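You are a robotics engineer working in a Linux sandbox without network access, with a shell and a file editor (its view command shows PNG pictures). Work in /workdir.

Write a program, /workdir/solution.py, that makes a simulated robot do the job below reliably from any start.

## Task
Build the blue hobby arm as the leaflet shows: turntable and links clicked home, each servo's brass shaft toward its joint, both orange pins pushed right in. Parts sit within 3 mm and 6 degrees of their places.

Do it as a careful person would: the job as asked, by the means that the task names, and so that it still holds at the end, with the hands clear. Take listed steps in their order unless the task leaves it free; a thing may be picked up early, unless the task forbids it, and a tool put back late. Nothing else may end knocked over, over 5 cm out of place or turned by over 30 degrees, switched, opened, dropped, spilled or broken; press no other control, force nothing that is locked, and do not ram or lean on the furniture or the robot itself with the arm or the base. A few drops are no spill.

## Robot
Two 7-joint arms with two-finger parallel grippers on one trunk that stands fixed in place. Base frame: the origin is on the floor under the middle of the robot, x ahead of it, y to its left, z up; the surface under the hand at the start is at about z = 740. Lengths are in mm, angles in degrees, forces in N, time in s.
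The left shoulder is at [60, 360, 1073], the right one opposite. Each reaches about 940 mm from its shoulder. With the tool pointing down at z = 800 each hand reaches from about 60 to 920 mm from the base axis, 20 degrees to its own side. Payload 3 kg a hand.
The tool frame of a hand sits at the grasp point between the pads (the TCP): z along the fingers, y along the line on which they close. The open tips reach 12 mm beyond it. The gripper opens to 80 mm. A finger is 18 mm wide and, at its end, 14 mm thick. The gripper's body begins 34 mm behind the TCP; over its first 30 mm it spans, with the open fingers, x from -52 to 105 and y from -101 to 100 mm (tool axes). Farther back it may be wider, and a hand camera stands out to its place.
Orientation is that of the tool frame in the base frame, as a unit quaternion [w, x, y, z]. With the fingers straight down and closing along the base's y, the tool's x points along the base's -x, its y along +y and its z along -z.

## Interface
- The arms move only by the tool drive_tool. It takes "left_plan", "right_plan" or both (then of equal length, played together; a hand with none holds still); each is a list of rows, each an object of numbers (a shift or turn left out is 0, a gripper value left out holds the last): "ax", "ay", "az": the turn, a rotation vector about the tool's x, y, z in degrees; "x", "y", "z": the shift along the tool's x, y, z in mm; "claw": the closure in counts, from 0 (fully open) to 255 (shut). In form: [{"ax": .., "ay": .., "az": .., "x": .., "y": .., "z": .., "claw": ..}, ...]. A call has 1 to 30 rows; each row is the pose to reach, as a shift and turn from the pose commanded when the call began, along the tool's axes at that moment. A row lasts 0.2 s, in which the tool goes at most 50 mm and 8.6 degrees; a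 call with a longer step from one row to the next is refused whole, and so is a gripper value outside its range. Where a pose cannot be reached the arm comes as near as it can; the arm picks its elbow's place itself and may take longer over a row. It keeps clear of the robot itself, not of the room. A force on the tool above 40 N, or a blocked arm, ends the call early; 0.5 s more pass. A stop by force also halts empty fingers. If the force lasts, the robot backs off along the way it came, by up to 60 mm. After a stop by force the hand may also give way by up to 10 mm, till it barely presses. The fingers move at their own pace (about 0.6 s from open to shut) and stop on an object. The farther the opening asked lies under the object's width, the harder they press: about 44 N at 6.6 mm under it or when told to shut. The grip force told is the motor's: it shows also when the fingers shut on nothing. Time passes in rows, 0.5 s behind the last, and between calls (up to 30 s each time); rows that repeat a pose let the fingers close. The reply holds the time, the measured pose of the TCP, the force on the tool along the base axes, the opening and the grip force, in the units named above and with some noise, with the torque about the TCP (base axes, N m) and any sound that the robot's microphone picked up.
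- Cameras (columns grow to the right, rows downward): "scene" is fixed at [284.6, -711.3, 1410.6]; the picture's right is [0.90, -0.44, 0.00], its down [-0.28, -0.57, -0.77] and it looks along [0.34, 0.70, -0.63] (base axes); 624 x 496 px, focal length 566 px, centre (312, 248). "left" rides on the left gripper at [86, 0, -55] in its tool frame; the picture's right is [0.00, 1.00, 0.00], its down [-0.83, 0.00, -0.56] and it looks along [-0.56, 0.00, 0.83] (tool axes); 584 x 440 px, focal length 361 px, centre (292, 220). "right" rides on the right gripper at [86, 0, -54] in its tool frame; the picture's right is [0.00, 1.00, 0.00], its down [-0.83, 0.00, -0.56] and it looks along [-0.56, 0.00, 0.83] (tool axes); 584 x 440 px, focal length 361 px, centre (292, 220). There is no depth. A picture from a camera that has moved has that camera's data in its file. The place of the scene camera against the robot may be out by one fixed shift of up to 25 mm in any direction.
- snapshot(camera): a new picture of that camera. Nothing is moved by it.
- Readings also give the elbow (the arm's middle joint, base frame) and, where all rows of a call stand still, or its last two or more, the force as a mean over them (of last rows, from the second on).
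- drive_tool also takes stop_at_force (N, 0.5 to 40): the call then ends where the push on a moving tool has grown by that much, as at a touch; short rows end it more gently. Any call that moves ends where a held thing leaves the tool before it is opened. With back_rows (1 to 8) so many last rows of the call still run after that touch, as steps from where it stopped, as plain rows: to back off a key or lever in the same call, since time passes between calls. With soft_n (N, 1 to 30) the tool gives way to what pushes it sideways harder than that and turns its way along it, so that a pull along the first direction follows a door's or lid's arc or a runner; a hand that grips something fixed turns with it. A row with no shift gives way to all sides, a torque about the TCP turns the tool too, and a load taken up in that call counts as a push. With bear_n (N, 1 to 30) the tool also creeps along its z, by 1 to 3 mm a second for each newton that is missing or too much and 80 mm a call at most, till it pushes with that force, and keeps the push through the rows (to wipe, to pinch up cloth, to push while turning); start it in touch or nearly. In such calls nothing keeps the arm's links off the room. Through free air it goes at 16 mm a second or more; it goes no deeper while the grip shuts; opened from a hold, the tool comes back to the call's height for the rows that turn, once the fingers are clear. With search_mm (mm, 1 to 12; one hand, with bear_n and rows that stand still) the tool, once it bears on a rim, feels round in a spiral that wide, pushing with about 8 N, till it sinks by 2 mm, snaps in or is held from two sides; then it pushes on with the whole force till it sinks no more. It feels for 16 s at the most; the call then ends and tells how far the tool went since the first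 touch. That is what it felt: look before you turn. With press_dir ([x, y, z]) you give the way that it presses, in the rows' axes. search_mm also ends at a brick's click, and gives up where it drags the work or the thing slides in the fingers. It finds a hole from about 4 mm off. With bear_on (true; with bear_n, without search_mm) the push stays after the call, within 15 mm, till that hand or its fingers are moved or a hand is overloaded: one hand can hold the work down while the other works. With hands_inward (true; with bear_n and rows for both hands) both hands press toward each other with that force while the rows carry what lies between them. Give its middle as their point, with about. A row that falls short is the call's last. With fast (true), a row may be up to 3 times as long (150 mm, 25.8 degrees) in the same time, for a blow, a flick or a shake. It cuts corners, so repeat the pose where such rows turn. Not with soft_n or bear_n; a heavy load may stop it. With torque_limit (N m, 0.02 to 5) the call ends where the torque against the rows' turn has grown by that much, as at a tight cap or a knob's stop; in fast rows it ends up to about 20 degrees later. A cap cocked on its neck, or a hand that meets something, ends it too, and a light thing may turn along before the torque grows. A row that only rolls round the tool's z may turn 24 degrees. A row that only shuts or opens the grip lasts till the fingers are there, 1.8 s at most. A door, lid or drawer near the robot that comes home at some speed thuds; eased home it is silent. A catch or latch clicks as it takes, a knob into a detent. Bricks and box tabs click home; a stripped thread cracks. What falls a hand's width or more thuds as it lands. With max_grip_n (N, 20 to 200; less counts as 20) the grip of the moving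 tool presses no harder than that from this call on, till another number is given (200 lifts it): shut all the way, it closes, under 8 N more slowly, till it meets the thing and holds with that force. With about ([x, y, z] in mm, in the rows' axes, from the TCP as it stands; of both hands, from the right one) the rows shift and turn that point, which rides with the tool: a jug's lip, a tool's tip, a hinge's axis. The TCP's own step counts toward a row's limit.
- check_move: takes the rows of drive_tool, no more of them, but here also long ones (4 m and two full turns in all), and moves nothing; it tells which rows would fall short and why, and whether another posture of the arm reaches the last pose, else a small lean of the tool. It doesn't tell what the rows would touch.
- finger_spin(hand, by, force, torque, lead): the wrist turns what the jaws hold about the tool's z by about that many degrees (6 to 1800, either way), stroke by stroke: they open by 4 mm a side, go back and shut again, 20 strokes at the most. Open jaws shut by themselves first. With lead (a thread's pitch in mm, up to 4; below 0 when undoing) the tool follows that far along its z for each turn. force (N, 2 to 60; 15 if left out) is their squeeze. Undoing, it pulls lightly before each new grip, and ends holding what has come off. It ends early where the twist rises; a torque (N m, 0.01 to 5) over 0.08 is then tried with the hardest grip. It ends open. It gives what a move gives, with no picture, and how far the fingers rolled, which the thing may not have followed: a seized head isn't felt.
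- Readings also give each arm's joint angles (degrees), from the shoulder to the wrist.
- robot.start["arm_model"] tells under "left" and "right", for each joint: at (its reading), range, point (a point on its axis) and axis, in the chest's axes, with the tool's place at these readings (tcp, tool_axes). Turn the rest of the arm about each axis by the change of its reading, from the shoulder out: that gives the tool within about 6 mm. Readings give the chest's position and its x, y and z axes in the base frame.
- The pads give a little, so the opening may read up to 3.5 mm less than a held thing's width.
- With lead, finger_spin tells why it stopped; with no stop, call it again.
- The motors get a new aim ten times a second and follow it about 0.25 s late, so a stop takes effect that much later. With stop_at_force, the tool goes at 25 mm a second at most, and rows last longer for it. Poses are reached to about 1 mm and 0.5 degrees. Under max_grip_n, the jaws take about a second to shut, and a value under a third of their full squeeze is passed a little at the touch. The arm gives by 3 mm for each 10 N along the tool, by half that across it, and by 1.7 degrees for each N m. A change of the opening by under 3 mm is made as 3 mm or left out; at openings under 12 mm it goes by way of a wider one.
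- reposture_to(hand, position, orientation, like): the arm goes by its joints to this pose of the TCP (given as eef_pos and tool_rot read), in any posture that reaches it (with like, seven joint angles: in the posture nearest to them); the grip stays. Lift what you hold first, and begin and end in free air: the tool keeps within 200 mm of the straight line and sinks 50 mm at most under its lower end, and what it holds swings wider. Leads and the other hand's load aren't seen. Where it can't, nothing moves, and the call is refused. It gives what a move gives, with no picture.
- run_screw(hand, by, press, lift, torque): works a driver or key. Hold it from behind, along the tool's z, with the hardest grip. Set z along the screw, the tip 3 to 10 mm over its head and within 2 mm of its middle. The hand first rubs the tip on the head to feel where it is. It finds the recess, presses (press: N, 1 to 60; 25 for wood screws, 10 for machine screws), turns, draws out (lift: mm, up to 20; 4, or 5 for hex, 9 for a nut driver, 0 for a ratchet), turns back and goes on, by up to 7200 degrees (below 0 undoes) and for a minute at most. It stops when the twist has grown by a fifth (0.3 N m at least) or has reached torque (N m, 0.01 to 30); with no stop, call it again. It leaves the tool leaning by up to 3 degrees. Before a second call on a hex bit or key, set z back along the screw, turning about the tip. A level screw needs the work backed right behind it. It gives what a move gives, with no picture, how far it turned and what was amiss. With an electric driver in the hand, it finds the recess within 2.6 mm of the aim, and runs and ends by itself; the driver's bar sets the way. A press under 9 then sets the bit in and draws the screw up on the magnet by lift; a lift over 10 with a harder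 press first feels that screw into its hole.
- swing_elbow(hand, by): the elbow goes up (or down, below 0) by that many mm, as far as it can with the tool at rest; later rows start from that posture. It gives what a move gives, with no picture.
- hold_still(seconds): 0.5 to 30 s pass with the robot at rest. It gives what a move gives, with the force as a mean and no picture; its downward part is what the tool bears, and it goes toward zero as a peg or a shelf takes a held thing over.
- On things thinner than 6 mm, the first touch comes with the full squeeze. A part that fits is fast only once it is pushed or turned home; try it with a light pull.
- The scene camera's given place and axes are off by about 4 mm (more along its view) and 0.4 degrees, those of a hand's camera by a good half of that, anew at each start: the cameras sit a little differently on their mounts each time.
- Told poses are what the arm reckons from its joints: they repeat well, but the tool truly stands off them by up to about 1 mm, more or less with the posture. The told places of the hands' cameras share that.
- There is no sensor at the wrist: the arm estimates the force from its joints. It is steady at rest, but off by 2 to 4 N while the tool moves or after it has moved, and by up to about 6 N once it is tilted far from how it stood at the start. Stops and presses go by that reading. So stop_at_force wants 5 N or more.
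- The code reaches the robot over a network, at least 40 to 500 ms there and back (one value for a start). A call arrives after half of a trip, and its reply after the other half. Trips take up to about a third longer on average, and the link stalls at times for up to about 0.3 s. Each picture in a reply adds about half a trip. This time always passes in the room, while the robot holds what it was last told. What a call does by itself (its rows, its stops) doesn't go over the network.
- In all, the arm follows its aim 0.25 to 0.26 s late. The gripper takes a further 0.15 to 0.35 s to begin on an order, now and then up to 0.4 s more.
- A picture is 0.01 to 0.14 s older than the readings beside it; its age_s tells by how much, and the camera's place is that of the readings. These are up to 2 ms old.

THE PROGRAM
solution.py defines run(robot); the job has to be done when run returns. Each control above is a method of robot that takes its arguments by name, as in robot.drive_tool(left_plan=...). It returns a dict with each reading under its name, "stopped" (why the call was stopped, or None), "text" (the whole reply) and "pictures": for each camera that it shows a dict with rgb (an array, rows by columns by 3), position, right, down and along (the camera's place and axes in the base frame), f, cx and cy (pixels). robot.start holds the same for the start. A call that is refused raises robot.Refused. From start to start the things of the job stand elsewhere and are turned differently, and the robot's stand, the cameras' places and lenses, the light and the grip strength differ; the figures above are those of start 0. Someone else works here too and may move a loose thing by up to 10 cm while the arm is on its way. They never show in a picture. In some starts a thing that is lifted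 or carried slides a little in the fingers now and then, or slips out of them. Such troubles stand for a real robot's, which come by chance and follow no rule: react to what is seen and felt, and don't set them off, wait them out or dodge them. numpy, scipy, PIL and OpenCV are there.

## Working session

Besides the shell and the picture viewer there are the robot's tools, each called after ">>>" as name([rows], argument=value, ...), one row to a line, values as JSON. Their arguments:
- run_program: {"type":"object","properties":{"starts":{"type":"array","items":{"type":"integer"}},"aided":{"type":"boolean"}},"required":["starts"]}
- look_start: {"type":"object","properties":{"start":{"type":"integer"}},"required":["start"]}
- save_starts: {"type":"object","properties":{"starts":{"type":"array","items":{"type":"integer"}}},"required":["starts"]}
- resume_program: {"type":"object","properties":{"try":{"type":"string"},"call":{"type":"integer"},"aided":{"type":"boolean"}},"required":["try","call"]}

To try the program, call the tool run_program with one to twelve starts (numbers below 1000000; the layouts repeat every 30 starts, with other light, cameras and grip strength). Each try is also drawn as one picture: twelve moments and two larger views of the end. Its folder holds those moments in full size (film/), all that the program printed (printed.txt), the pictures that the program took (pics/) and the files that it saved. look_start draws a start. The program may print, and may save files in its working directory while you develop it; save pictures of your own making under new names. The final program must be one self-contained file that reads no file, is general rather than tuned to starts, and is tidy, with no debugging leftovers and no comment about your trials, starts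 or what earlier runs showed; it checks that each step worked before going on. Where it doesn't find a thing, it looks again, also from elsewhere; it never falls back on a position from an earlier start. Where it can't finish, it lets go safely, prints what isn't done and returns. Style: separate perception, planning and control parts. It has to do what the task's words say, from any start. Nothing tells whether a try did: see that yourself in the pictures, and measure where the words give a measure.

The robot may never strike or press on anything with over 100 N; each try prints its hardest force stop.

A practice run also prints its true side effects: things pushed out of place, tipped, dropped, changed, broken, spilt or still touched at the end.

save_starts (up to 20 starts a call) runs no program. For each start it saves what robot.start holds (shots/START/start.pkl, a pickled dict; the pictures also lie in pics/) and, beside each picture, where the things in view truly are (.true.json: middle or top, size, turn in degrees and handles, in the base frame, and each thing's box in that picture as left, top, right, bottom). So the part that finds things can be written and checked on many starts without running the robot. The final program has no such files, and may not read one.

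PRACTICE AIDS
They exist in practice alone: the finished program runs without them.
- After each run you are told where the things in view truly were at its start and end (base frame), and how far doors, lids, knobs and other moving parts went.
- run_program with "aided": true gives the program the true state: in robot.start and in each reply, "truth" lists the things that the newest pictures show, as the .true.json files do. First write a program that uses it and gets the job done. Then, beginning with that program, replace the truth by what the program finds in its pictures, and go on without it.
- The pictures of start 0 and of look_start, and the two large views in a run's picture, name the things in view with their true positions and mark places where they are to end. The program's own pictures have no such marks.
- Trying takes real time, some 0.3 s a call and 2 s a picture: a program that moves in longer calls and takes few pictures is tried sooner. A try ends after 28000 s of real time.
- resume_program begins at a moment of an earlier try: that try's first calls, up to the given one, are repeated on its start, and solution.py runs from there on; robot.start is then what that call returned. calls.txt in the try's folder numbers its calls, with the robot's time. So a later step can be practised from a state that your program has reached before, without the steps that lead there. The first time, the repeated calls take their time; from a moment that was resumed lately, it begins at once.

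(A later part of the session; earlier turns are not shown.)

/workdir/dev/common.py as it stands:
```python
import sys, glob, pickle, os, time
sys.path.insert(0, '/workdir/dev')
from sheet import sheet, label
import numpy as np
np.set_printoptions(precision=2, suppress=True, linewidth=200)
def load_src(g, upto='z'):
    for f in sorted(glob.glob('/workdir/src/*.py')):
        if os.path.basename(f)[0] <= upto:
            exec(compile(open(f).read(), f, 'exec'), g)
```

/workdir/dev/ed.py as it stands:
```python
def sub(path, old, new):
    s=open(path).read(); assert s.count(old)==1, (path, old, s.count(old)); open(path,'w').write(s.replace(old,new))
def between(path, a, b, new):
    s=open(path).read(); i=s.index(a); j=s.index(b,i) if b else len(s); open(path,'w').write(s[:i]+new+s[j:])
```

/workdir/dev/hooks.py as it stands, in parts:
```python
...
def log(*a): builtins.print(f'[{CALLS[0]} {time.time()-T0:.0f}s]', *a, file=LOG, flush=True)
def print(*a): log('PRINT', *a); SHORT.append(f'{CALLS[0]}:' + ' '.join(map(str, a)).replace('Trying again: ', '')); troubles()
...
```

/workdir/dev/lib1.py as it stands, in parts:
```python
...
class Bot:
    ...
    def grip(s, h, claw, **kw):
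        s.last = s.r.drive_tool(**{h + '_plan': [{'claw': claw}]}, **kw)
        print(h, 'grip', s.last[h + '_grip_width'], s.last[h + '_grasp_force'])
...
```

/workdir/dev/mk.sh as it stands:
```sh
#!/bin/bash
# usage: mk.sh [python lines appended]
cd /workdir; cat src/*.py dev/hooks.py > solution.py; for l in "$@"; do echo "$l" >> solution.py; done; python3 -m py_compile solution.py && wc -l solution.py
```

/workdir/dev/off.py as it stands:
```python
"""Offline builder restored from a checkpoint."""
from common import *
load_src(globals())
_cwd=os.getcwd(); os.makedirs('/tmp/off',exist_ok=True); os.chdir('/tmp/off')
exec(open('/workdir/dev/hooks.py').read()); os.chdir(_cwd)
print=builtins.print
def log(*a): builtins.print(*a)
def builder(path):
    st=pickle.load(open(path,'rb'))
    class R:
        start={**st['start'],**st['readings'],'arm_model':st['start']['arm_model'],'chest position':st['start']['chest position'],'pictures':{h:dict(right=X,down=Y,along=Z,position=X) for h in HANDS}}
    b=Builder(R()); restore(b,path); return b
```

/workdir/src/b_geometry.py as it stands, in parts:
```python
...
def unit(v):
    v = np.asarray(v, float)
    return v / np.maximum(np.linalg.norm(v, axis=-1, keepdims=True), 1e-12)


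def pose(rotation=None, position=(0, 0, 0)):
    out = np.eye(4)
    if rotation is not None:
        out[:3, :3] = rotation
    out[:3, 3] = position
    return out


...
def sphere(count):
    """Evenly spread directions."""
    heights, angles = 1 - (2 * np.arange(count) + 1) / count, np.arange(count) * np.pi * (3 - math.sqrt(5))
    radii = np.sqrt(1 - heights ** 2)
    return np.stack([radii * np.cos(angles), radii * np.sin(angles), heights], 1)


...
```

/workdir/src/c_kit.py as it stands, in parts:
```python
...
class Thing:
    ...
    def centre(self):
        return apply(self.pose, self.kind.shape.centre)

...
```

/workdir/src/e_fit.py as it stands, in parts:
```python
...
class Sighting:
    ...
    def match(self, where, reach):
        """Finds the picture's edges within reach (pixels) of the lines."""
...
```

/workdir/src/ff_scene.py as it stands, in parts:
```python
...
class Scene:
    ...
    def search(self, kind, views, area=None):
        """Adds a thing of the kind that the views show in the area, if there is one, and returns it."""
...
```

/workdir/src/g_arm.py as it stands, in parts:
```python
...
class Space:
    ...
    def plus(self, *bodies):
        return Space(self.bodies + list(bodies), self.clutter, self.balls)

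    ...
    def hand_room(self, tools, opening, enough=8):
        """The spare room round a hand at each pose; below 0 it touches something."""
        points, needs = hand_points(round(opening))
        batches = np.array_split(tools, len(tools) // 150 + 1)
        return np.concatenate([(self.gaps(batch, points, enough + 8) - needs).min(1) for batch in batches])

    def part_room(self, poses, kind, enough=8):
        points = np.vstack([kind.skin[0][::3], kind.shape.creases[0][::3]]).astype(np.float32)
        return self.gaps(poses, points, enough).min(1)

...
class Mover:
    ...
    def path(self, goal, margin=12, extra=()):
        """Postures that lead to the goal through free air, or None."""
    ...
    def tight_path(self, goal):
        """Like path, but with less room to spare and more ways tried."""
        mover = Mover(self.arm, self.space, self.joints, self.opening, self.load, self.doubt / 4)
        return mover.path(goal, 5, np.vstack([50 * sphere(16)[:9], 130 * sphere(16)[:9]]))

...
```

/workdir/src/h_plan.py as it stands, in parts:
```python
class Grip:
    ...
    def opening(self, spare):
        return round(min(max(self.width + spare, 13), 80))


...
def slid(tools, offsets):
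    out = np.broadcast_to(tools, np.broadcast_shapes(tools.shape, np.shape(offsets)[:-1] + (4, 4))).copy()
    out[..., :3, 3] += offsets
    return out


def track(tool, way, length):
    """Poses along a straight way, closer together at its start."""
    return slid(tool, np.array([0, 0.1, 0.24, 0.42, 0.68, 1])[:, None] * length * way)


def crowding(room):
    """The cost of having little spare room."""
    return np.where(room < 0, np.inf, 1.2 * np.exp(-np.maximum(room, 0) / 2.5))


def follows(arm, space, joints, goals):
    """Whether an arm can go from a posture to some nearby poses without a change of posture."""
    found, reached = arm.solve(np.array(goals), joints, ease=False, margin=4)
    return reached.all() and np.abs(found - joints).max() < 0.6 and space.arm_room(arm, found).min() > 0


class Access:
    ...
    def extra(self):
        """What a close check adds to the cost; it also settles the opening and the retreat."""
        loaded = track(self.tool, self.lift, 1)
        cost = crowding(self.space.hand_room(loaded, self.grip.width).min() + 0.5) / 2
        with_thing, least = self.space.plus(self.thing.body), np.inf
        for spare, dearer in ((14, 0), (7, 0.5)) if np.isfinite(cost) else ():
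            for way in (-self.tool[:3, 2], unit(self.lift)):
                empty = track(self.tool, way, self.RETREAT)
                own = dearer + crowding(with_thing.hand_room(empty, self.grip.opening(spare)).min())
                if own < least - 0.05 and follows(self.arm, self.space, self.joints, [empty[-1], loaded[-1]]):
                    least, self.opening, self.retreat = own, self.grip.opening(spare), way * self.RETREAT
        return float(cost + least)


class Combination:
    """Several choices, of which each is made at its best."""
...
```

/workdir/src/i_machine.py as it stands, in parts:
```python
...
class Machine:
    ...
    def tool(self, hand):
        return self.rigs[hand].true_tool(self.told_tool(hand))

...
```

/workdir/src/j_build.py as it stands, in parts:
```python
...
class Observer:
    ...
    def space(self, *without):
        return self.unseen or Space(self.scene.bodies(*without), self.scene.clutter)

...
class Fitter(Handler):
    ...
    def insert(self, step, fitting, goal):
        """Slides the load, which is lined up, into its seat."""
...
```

```bash
cd /workdir; python3 - <<'EOF'
import sys; sys.path.insert(0,'dev')
from ed import *
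between('src/h_plan.py','        loaded = track(self.tool, self.lift, 1)','        return float(cost + least)','''        loaded = track(self.tool, self.lift, 1)
        rooms = self.space.hand_room(loaded, self.grip.width, 14)
        round_load = self.space.part_room(slid(self.thing.pose, self.lift)[None], self.thing.kind)[0]
        cost = (crowding(rooms.min() + 0.5) + crowding(rooms[-1] - 5) + crowding(round_load - 2)) / 2
        with_thing, least = self.space.plus(self.thing.body), np.inf
        for spare, dearer in ((14, 0), (7, 0.5)) if np.isfinite(cost) else ():
            for way in (-self.tool[:3, 2], unit(self.lift)):
                empty = track(self.tool, way, self.RETREAT)
                rooms = with_thing.hand_room(empty, self.grip.opening(spare), 14)
                own = dearer + crowding(rooms.min()) + crowding(rooms[-1] - 5) / 2
                if own < least - 0.05 and follows(self.arm, self.space, self.joints, [empty[-1], loaded[-1]]):
                    least, self.opening, self.retreat = own, self.grip.opening(spare), way * self.RETREAT
''')
sub('src/g_arm.py','np.vstack([50 * sphere(16)[:9], 130 * sphere(16)[:9]])','np.vstack([50 * sphere(18)[:12], 130 * sphere(18)[:11]])')
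EOF
cd dev; export OMP_NUM_THREADS=1 OPENBLAS_NUM_THREADS=1; (timeout 560 python3 sim.py 9 0 6 > /tmp/a.txt 2>&1 &  timeout 560 python3 sim.py 2 20 15 > /tmp/b.txt 2>&1; wait); cat /tmp/a.txt /tmp/b.txt | cut -c1-500; ./mk.sh "MAX_TROUBLES=8"
```

```text
9: 138s arm:r6 LAY moto:r0 >r0 bear:l0 >l0 turn:l0 >l0 large:l1 >l0 arm:r14 >r90 pin:l15 >l47 fore:r5 HAND(4.4) >l20 nopoke pin:r0 >r0 small:r0 >r0 nopoke palm:r15 >r0 fing:r16 >r10 fing:r22 >r10 DONE
0: 160s pin:r15 LAY pin:r15 LAY small:l0 LAY moto:l1 >l0 bear:l0 >l0 turn:l0 >l0 large:l0 >l0 arm:r16 HAND(1.9) >l0 pin:l15 >l47 fore:r2 HAND(4.1) >l20 nopoke pin:r0 >r0 small:r0 >r0 nopoke palm:r25 >r40 fing:r12 >r0 fing:r12 >r0 DONE
6: 148s pin:r15 LAY small:l9 LAY palm:l15 LAY fing:r2 LAY moto:r1 >r0 bear:l0 >l0 turn:l0 >l0 large:l0 >l0 arm:l14R LAY arm:r14 >r90 pin:l15 >l47 fore:r10 >r10 pin:r0 >r0 small:r9 >r10 palm:r15 >r0 fing:r9 >r10 fing:r11 >r0 DONE
2: 159s moto:l0 >l0 bear:l0 >l0 turn:l10 >l10 large:l0 >l0 arm:l16 HAND(1.7) >r0 pin:l15 >l47 fore:r28R LAY fore:l7 HAND(3.5) >r40 pin:r0 >r0 small:r1 >r0 nopoke palm:r15 >r0 fing:r12 >r0 fing:r12 >r0 DONE
20: 148s small:r0 LAY fing:l2 LAY moto:r0 >r0 bear:l0 >l0 turn:l0 >l0 large:l0 >l0 arm:l28R LAY arm:r49 >r20 pin:l15 >l47 fore:r2 HAND(4.5) >l30 nopoke pin:r0 >r0 small:r0 >r0 nopoke palm:r20 >r10 fing:r12 >r0 fing:r12 >r0 DONE
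15: 164s small:r0 LAY fing:l1 LAY fing:r2 LAY moto:l1 >l0 bear:l0 >l0 turn:l0 >l0 large:l0 >l0 arm:r4 HAND(1.7) >l0 pin:l15 >l47 fore:r3 HAND(5.3) >l20 nopoke pin:r15 >r15 small:r0 >r0 nopoke palm:r15 >r0 fing:l10 >l90 nopoke fing:r11 >r0 DONE
2738 solution.py
```

>>> run_program(starts=[2,6])

```text
start 2: the program ran to its end; ended at 1352 s after 663 calls; force stops 0; side effects: none; picture: runs/033_start2/film.png
truly, at the start (base frame, mm): base motor middle [674.0, 278.0, 755.0], turned 89.0 degrees; ring bearing middle [607.0, 220.0, 745.0], turned -90.0 degrees; large servo middle [767.0, 144.0, 760.0], turned 14.0 degrees; small servo middle [524.0, 27.0, 752.0], turned -10.0 degrees; gripper palm middle [548.0, -277.0, 756.0], turned 4.0 degrees; gripper finger middle [566.0, 74.0, 749.0], turned 142.0 degrees; gripper finger middle [549.0, -98.0, 749.0], turned -156.0 degrees; joint pin middle [644.0, -24.0, 748.0], turned -75.0 degrees; joint pin middle [582.0, 12.0, 748.0], turned -60.0 degrees; turntable middle [851.0, 222.0, 766.0], turned 82.0 degrees; upper arm link middle [854.0, 96.0, 759.0], turned 13.0 degrees; forearm link middle [851.0, -119.0, 750.0], turned -88.0 degrees; finger stand middle [665.0, -205.0, 747.0], turned -90.0 degrees; target cup middle [645.0, -360.0, 762.0], turned 90.0 degrees; screw pack middle [655.0, 495.0, 748.0], turned -98.0 degrees; link stand middle [808.0, -111.0, 753.0], turned -103.0 degrees
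truly, at the end (base frame, mm): large servo middle [738.0, 65.0, 796.0], turned -91.0 degrees; small servo middle [732.0, 37.0, 887.0], turned -90.0 degrees; gripper palm middle [705.0, -56.0, 908.0], turned -90.0 degrees; gripper finger middle [683.0, -81.0, 914.0], turned -89.0 degrees; gripper finger middle [726.0, -81.0, 914.0], turned -91.0 degrees; joint pin middle [695.0, 65.0, 806.0], turned -92.0 degrees; joint pin middle [695.0, 37.0, 894.0], turned -89.0 degrees; turntable middle [720.0, 65.0, 796.0], turned -90.0 degrees; upper arm link middle [719.0, 48.0, 843.0], turned -90.0 degrees; forearm link middle [704.0, -10.0, 884.0], turned -90.0 degrees
truly, parts that move: white spares box right front ear turns from 90 (shut) to 0 (open) degrees: -0 at the start, -0 to -0 on the way, -0 at the end; white spares box inner wall turns from 90 (shut) to 0 (open) degrees: -0 at the start, -0 to -0 on the way, -0 at the end; white spares box right side turns from 90 (shut) to 0 (open) degrees: -0 at the start, -0 to -0 on the way, -0 at the end
662 calls 882s; handover; 207:the robot refused a move: it found no way there; nothing moved.; handover; lay forearm; handover; 660:The arm is built.

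start 6: the program ran to its end; ended at 1674 s after 757 calls; force stops 0; side effects: none; picture: runs/033_start6/film.png
truly, at the start (base frame, mm): base motor middle [623.0, -169.0, 755.0], turned -110.0 degrees; ring bearing middle [481.0, -32.0, 745.0], turned 39.0 degrees; large servo middle [760.0, 252.0, 760.0], turned -145.0 degrees; small servo middle [583.0, 50.0, 752.0], turned -126.0 degrees; gripper palm middle [717.0, 170.0, 756.0], turned 1.0 degrees; gripper finger middle [681.0, -53.0, 749.0], turned -146.0 degrees; gripper finger middle [611.0, -277.0, 752.0], turned -165.0 degrees; joint pin middle [512.0, 50.0, 748.0], turned -105.0 degrees; joint pin middle [705.0, -125.0, 748.0], turned -110.0 degrees; turntable middle [557.0, 241.0, 766.0], turned -180.0 degrees; upper arm link middle [845.0, 65.0, 759.0], turned -98.0 degrees; forearm link middle [785.0, -102.0, 764.0], turned -90.0 degrees; target cup middle [595.0, -360.0, 762.0], turned 90.0 degrees; target cup middle [595.0, -440.0, 762.0], turned 90.0 degrees; finger stand middle [668.0, -251.0, 747.0], turned -82.0 degrees; target cup middle [705.0, -360.0, 762.0], turned 90.0 degrees
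truly, at the end (base frame, mm): large servo middle [688.0, 65.0, 796.0], turned -91.0 degrees; small servo middle [682.0, 37.0, 887.0], turned -90.0 degrees; gripper palm middle [653.0, -56.0, 908.0], turned -93.0 degrees; gripper finger middle [675.0, -82.0, 914.0], turned -90.0 degrees; gripper finger middle [630.0, -80.0, 914.0], turned -92.0 degrees; joint pin middle [645.0, 66.0, 806.0], turned -91.0 degrees; joint pin middle [645.0, 37.0, 894.0], turned -89.0 degrees; turntable middle [670.0, 65.0, 796.0], turned -90.0 degrees; upper arm link middle [669.0, 48.0, 843.0], turned -90.0 degrees; forearm link middle [654.0, -10.0, 884.0], turned -90.0 degrees; white spares box inner wall middle [511.0, 710.0, 741.0], turned to -0.0 degrees (shut 90.0, open 0.0)
truly, parts that move: white spares box inner wall turns from 90 (shut) to 0 (open) degrees: -0 at the start, -0 to -0 on the way, -0 at the end; white spares box right front ear turns from 90 (shut) to 0 (open) degrees: -0 at the start, -0 to -0 on the way, -0 at the end; white spares box right side turns from 90 (shut) to 0 (open) degrees: -0 at the start, -0 to -0 on the way, -0 at the end; white spares box right back ear turns from 90 (shut) to 0 (open) degrees: 0 at the start, 0 to 0 on the way, 0 at the end; white spares box right lid wing turns from 90 (shut) to 0 (open) degrees: 0 at the start, 0 to 0 on the way, 0 at the end; white spares box front wall turns from 90 (shut) to 0 (open) degrees: -0 at the start, -0 to -0 on the way, -0 at the end; white spares box wall top turns from 90 (shut) to 0 (open) degrees: -0 at the start, -0 to -0 on the way, -0 at the end
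757 calls 1050s; lay joint pin; lay small servo; lay gripper palm; 102:the left arm stopped: stopped (left hand): the held thing left the tool; the commanded pose is now the measured one.; 102:the gripper palm slipped out.; lay gripper finger; lay upper arm; lay gripper palm; 756:The arm is built.
```

```bash
cd /workdir; ls runs/033_start6 | grep -v "^cp\|^o[0-9]"; du -sh runs/033_start6 runs; df -h /workdir | tail -1; cat > dev/lg2.sh <<'EOF'
#!/bin/bash
# very compact log of a run folder
d=$(ls -d /workdir/runs/$1* | tail -1); echo $d
python3 - "$d/log.txt" <<'PY'
import sys,re
out=[];last=''
for l in open(sys.argv[1]):
    m=re.match(r'\[(\d+) \d+s\]\s*(.*)',l.strip())
    if not m: out.append(l.strip()); continue
    n,t=m.groups(); t=re.sub(r'\s+',' ',t)
    if t.startswith(('GRASP','HANDOVER','FIT')):
        k=re.match(r'(\w+) (.*?) ?(left|right) grip (\[.*?\]) (w\S+)( ROUGH)? tilt (\d+)',t); out.append(('\n' if k[1]=='GRASP' else '')+f'{n} {k[1][:4]} {k[2]} {k[3][0]}{k[7]}{k[6] or ""}')
    elif t.startswith(('PRINT','LAY','CLICK','NOT SEEN','crowded','base','PRESS')): out.append(f'{n} '+t[:110].replace('PRINT Trying again:','!!') if not t.startswith('PRESS') else 'press')
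    elif t.startswith('misplacement'): v=[float(x) for x in t[t.index('[')+1:-1].split()]; out.append('(%.1f %.1f %.1f)'%tuple(v))
    elif t.startswith(('review','in_jaws','anchor')):
        s=re.search(r'sup (\S+)',t)
        if not s or float(s[1])<0.6: out.append(f'{n} '+t[:70])
    elif 'heard' in t or 'stopped' in t:
        f=re.search(r'F (\[.*?\])',t)[1]; out.append(f'{n} '+('STOP' if 'stopped' in t else '')+(t[t.index('heard'):][7:30] if 'heard' in t else '')+f.replace(', ',' '))
    elif t.startswith('poke') and 'None' in t: out.append('nopoke')
    elif t.startswith('search') and (int(n)>70 or 'None' in t): out.append(f'{n} '+t[:90].replace('array',''))
print(' | '.join(out).replace('| \n','\n'))
PY
EOF
chmod +x dev/lg2.sh; dev/lg2.sh 033_start2; dev/lg2.sh 033_start6
```

```text
calls.txt
clutter.pkl
film
film.png
log.txt
pics
printed.txt
solution.py
81M	runs/033_start6
1.2G	runs
/dev/vda        252G  3.1G   79G   4% /
/workdir/runs/033_start2
55 base [720.01 65.29 740. ] good 0.6359331230732627 missing [] views 24 | 55 crowded [] | (-5.2 218.2 0.4) 
60 GRAS base motor l0 | 67 FIT base motor l0 | (23.5 1.3 0.8) | (0.1 0.2 0.1) | (-20.1 192.0 0.1) 
88 GRAS ring bearing l0 | 95 FIT ring bearing l0 | (19.0 0.9 0.0) | (0.0 0.4 0.2) | (-29.7 204.2 172.2) 
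116 GRAS turntable l10 | 123 FIT turntable l10 | (20.2 0.3 0.5) | (1.6 0.4 0.4) | press | 162 snap[-3.5 2.2 22.6] | (0.3 0.1 0.3) | (-36.0 83.3 103.9) 
171 GRAS large servo l10 | 178 FIT large servo l10 | (33.5 0.5 1.0) | (0.1 0.4 1.2) | (-85.3 142.9 122.3) 
199 GRAS upper arm l16 | 206 HAND  r0 | 207 !! the robot refused a move: it found no way there; nothing moved. | 207 HAND  r10 | 217 FIT upper arm r10 | (60.8 0.5 0.6) | (0.9 0.3 0.7) | press | 262 snap[0.7 0.0 20.6] | (-0.3 0.1 0.2) | (51.2 107.0 14.5) 
277 GRAS joint pin l15 | 288 FIT joint pin l47 | (33.2 0.9 0.4) | (6.8 1.3 3.5) | press | (0.7 0.7 3.0) | (-134.3 182.7 83.1) 
338 GRAS forearm r28 ROUGH | 345 LAY DOWN | 357 search forearm (([-271., -105., -4.]), ([ 0.02, 1. , -0. ])) | (-136.5 257.0 160.2) 
359 GRAS forearm l5 | 369 HAND  r0 | 380 FIT forearm r0 | (59.9 0.6 0.9) | (1.4 0.5 1.2) | press | 432 snap[-0.3 -0.3 16.7] | (0.2 0.4 0.4) | (112.8 148.9 29.7) 
445 GRAS joint pin r0 | 455 FIT joint pin r0 | (34.6 1.1 1.2) | (5.8 0.5 3.8) | press | (0.3 0.6 2.9) | (-134.7 207.2 79.4) 
505 GRAS small servo r2 | 514 FIT small servo r0 | (36.0 0.1 0.8) | nopoke | (0.2 0.6 1.2) | (-152.7 270.6 95.3) 
538 GRAS gripper palm r15 | 545 FIT gripper palm r0 | (29.7 0.4 0.7) | (0.3 0.4 0.7) | (-165.4 177.8 67.6) 
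573 GRAS gripper finger r12 | 580 FIT gripper finger r1 | (22.8 0.4 0.8) | (-0.2 0.6 1.5) | (-165.5 194.1 128.9) 
611 GRAS gripper finger r13 | 622 FIT gripper finger r0 | (25.5 0.7 1.2) | (0.3 0.3 0.7) | (0.7 0.6 3.1) | (0.6 0.3 3.2) | 660 PRINT The arm is built.
/workdir/runs/033_start6
63 base [669.65 65.13 740. ] good 0.6288045903590366 missing [] views 26 | 63 crowded ['joint pin', 'small servo', 'gripper palm', 'gripper finger'] 
65 GRAS joint pin r15 | 72 LAY DOWN 
81 GRAS small servo l9 | 88 LAY DOWN 
94 GRAS gripper palm l16 | 101 LAY DOWN | 102 STOP[-3.5 -5.1 1.7] | 102 !! the left arm stopped: stopped (left hand): the held thing left the tool; the commanded pos | 102 !! the gripper palm slipped out. | 111 search gripper palm (([ -41., -119., 5.]), ([-0.26, 0. , 0.97])) 
113 GRAS gripper finger r4 | 120 LAY DOWN | (-5.5 238.3 0.5) 
126 GRAS base motor r1 | 133 FIT base motor r0 | (23.8 0.8 0.3) | (0.0 0.3 0.1) | (-20.3 212.5 0.3) 
157 GRAS ring bearing l0 | 167 FIT ring bearing l0 | (18.9 1.6 0.2) | (0.0 0.2 0.1) | (-29.8 209.3 90.0) 
188 GRAS turntable l0 | 195 FIT turntable l0 | (19.4 0.5 0.4) | (1.5 0.3 0.4) | press | 232 snap[-1.1 -0.1 20.8] | (0.4 0.1 0.3) | (-35.4 201.2 54.5) 
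241 GRAS large servo l0 | 248 FIT large servo l0 | (32.5 1.7 1.0) | (0.1 0.5 0.6) | (-85.7 176.6 175.0) 
266 GRAS upper arm l14 ROUGH | 273 LAY DOWN | 275 STOP[0.5 -0.4 2.1] | 283 search upper arm (([-158., 136., 7.]), ([ 0.97, -0. , -0.25])) | (-83.7 219.4 104.0) 
285 GRAS upper arm r14 | 294 FIT upper arm r90 | (61.8 0.8 0.7) | 306 STOP[0.0 -0.2 0.4] | (1.0 0.2 0.4) | press | 336 snap[-0.7 -1.3 19.4] | (-0.2 0.3 0.4) | (133.4 60.6 15.0) 
347 GRAS joint pin l15 | 354 FIT joint pin l47 | (34.5 0.3 0.2) | (7.5 1.1 4.6) | press | 388 STOP[-1.3 -1.0 0.0] | (7.0 1.0 4.4) | press | 412 STOP[-0.6 0.4 -0.2] | (2.7 0.6 4.0) | press | (0.3 0.5 3.0) | (-118.3 160.8 0.6) 
452 GRAS forearm r10 | 459 FIT forearm r10 | (60.5 0.8 0.2) | (1.3 0.3 0.1) | press | 506 snap[0.5 0.0 14.2] | (-0.1 0.3 0.4) | (250.2 211.2 30.1) 
521 GRAS joint pin r1 | 528 FIT joint pin r0 | (34.1 0.4 0.1) | (6.1 0.6 3.7) | press | 558 anchor upper arm sup 0.47 [0.47] like 0.87 n 271 wob [0.8] [0.1, 0.0,  | (0.4 0.5 3.4) | (-135.4 288.2 30.1) 
579 GRAS small servo r0 | 589 FIT small servo r0 | (37.0 0.8 0.7) | nopoke | (0.2 0.4 1.9) | (-151.8 24.3 17.5) 
613 GRAS gripper palm l40 ROUGH | 624 LAY DOWN | 627 STOP[3.3 -0.2 1.4] | 636 search gripper palm (([-258., -5., 5.]), ([-0.26, 0. , 0.96])) | (-153.1 268.5 140.5) 
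638 GRAS gripper palm r15 | 648 FIT gripper palm r0 | (29.3 0.8 0.4) | (-0.2 1.3 0.5) | (-165.6 193.9 61.5) 
675 GRAS gripper finger r12 | 682 FIT gripper finger r0 | (24.7 1.7 1.4) | (0.2 0.5 2.0) | (-161.5 197.5 75.6) 
710 GRAS gripper finger r9 | 717 FIT gripper finger r10 | (24.4 0.9 0.8) | (0.1 0.5 0.5) | (0.5 0.6 3.3) | (0.5 0.3 3.5) | 756 PRINT The arm is built.
```

View /workdir/runs/033_start6/film.png

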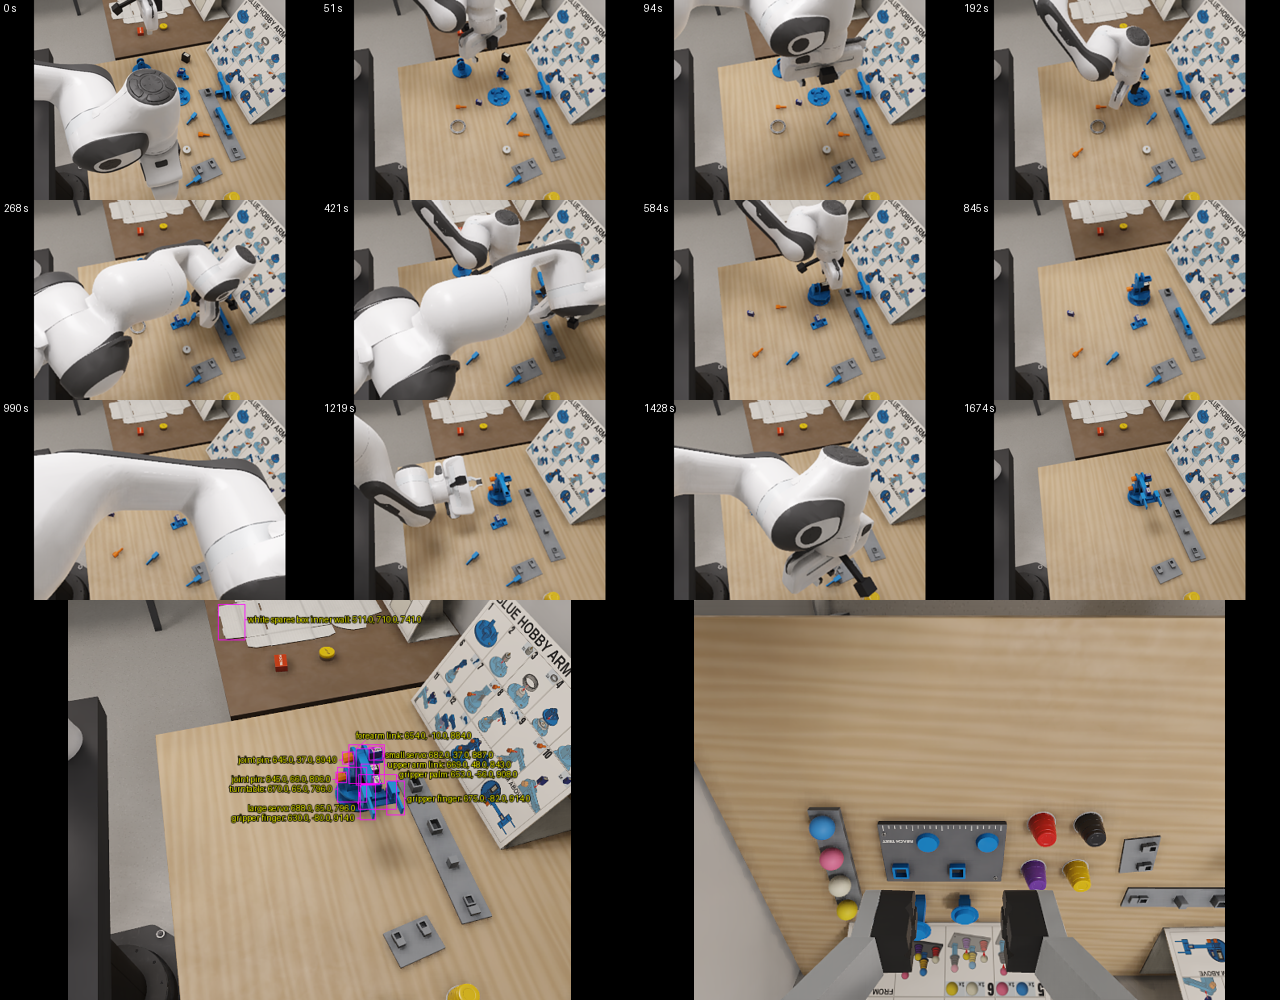

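```bash
cd /workdir; grep -E "^\[(38[0-9]|40[89]|41[0-3]|43[0-9]) " runs/033_start6/log.txt | cut -c1-330 | grep -v "anchor\|CHECK"; grep -E "anchor gripper palm|anchor forearm" runs/033_start6/log.txt | cut -c1-200; sed -n '206,209p' runs/033_start2/calls.txt | cut -c1-500; cd dev; python3 - <<'EOF'
from off import *
f=sorted(glob.glob('../runs/033_start6/cp*.pkl'))[-1]; b=builder(f)
for t in b.scene.built: print(t.kind.name,t.centre.round(1),round(math.degrees(math.atan2(t.pose[1,0],t.pose[0,0])),1),t.pose[2,:3])
EOF
```

```text
[380 512s]     drive r {} [330.4, -580.0, 1130.0] F [0.8, -0.5, -0.2] w 0.0 
[383 515s] poke right (75, array([604. ,  64.8, 798.3]))
[385 516s]     drive r {} [590.7, 64.5, 798.9] F [-0.1, -0.3, 0.1] w 0.0 
[386 517s]     drive r {} [596.0, 65.9, 798.7] F [-1.2, 0.6, 0.0] w 0.0 
[387 517s]     drive r {} [602.0, 65.9, 798.4] F [-0.2, 0.3, 1.3] w 0.0 
[388 517s]     drive r {'stop_at_force': 6} [604.0, 65.7, 798.4] F [-1.3, -1.0, 0.0] w 0.0 stopped in row 4 (right hand): TOUCH; the commanded pose now lies on the row's line, as far along as the tool got
[389 518s]     drive r {} [574.9, 65.1, 798.7] F [0.2, 0.8, -0.6] w 0.0 
[409 536s]     drive r {} [591.4, 65.1, 798.5] F [-0.6, -0.4, -0.2] w 0.0 
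[410 536s]     drive r {} [597.2, 66.3, 799.3] F [0.2, -0.1, -0.5] w 0.0 
[411 537s]     drive r {} [602.7, 65.9, 798.6] F [0.0, 0.6, -0.2] w 0.0 
[412 538s]     drive r {'stop_at_force': 6} [607.5, 66.5, 799.4] F [-0.6, 0.4, -0.2] w 0.0 stopped in row 6 (right hand): TOUCH; the commanded pose now lies on the row's line, as far along as the tool got
[413 538s]     drive r {} [574.7, 65.8, 798.6] F [0.9, 0.2, -0.7] w 0.0 
[431 556s] poke right (75, array([609. ,  65.7, 799.4]))
[433 557s]     drive r {} [595.6, 65.9, 799.2] F [-0.5, 0.3, -0.1] w 0.0 
[434 557s]     drive r {} [601.8, 65.8, 799.7] F [-0.7, 0.2, 0.1] w 0.0 
[435 558s]     drive r {} [606.9, 65.5, 798.9] F [-1.8, 0.2, -0.1] w 0.0 
[436 559s]     drive r {'stop_at_force': 6} [610.8, 66.0, 799.6] F [-1.8, 0.1, 0.2] w 0.0 
[437 559s]     drive r {} [579.1, 66.1, 799.3] F [1.0, -0.7, 0.2] w 0.0 
[654 887s] anchor forearm sup 0.79 [0.94, 0.77] like 0.99 n 400 wob [0.5, 0.2] [-0.1, -0.0, -0.1, -0.0, -0.2, -0.2]
[673 923s] anchor forearm sup 0.78 [0.76, 0.81] like 1.00 n 482 wob [0.5, 0.6] [0.0, 0.3, -0.0, 0.1, -0.1, -0.6]
[688 943s] anchor gripper palm sup 0.70 [0.72, 0.69] like 0.62 n 1017 wob [0.2, 0.3] [-0.0, 0.2, 0.1, 0.5, 0.1, 0.1]
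[707 977s] anchor gripper palm sup 0.68 [0.68, 0.67] like 0.72 n 972 wob [0.6, 0.5] [-0.6, 0.4, -0.0, 0.1, -0.0, -2.2]
[724 996s] anchor gripper palm sup 0.70 [0.73, 0.68] like 0.61 n 851 wob [0.4, 0.3] [-0.1, -0.0, 0.1, 0.2, 0.1, -0.3]
[743 1036s] anchor gripper palm sup 0.62 [0.62, 0.61] like 0.60 n 784 wob [0.3, 0.5] [-0.2, 0.1, 0.2, 0.1, -0.2, -0.1]
206 403.1 s drive_tool
207 406.5 s reposture_to
208 415.7 s reposture_to
209 417.1 s drive_tool
base [669.7  65.1 751.9] -89.9 [ 0. -0.  1.]
base motor [669.9  65.1 760.1] 0.2 [-0. -0.  1.]
ring bearing [669.5  65.1 765. ] 0.7 [0. 0. 1.]
turntable [670.1  65.7 796.9] -90.1 [-0.  0.  1.]
large servo [686.7  66.  796.6] -90.2 [-0. -0.  1.]
upper arm [668.9  48.4 843.8] -90.1 [-0. -0.  1.]
joint pin [645.5  65.8 806.5] -84.0 [-0.87 -0.5   0.05]
forearm [653.6 -10.1 884.5] -90.5 [0. 0. 1.]
joint pin [645.1  36.9 894.5] 68.8 [-0.99  0.15  0.06]
small servo [681.   37.6 887.8] -91.5 [-0.02  0.01  1.  ]
gripper palm [653.3 -56.2 908. ] -92.2 [-0.  0.  1.]
gripper finger [674.8 -82.2 914.7] -90.3 [ 0.   -0.01  1.  ]
```

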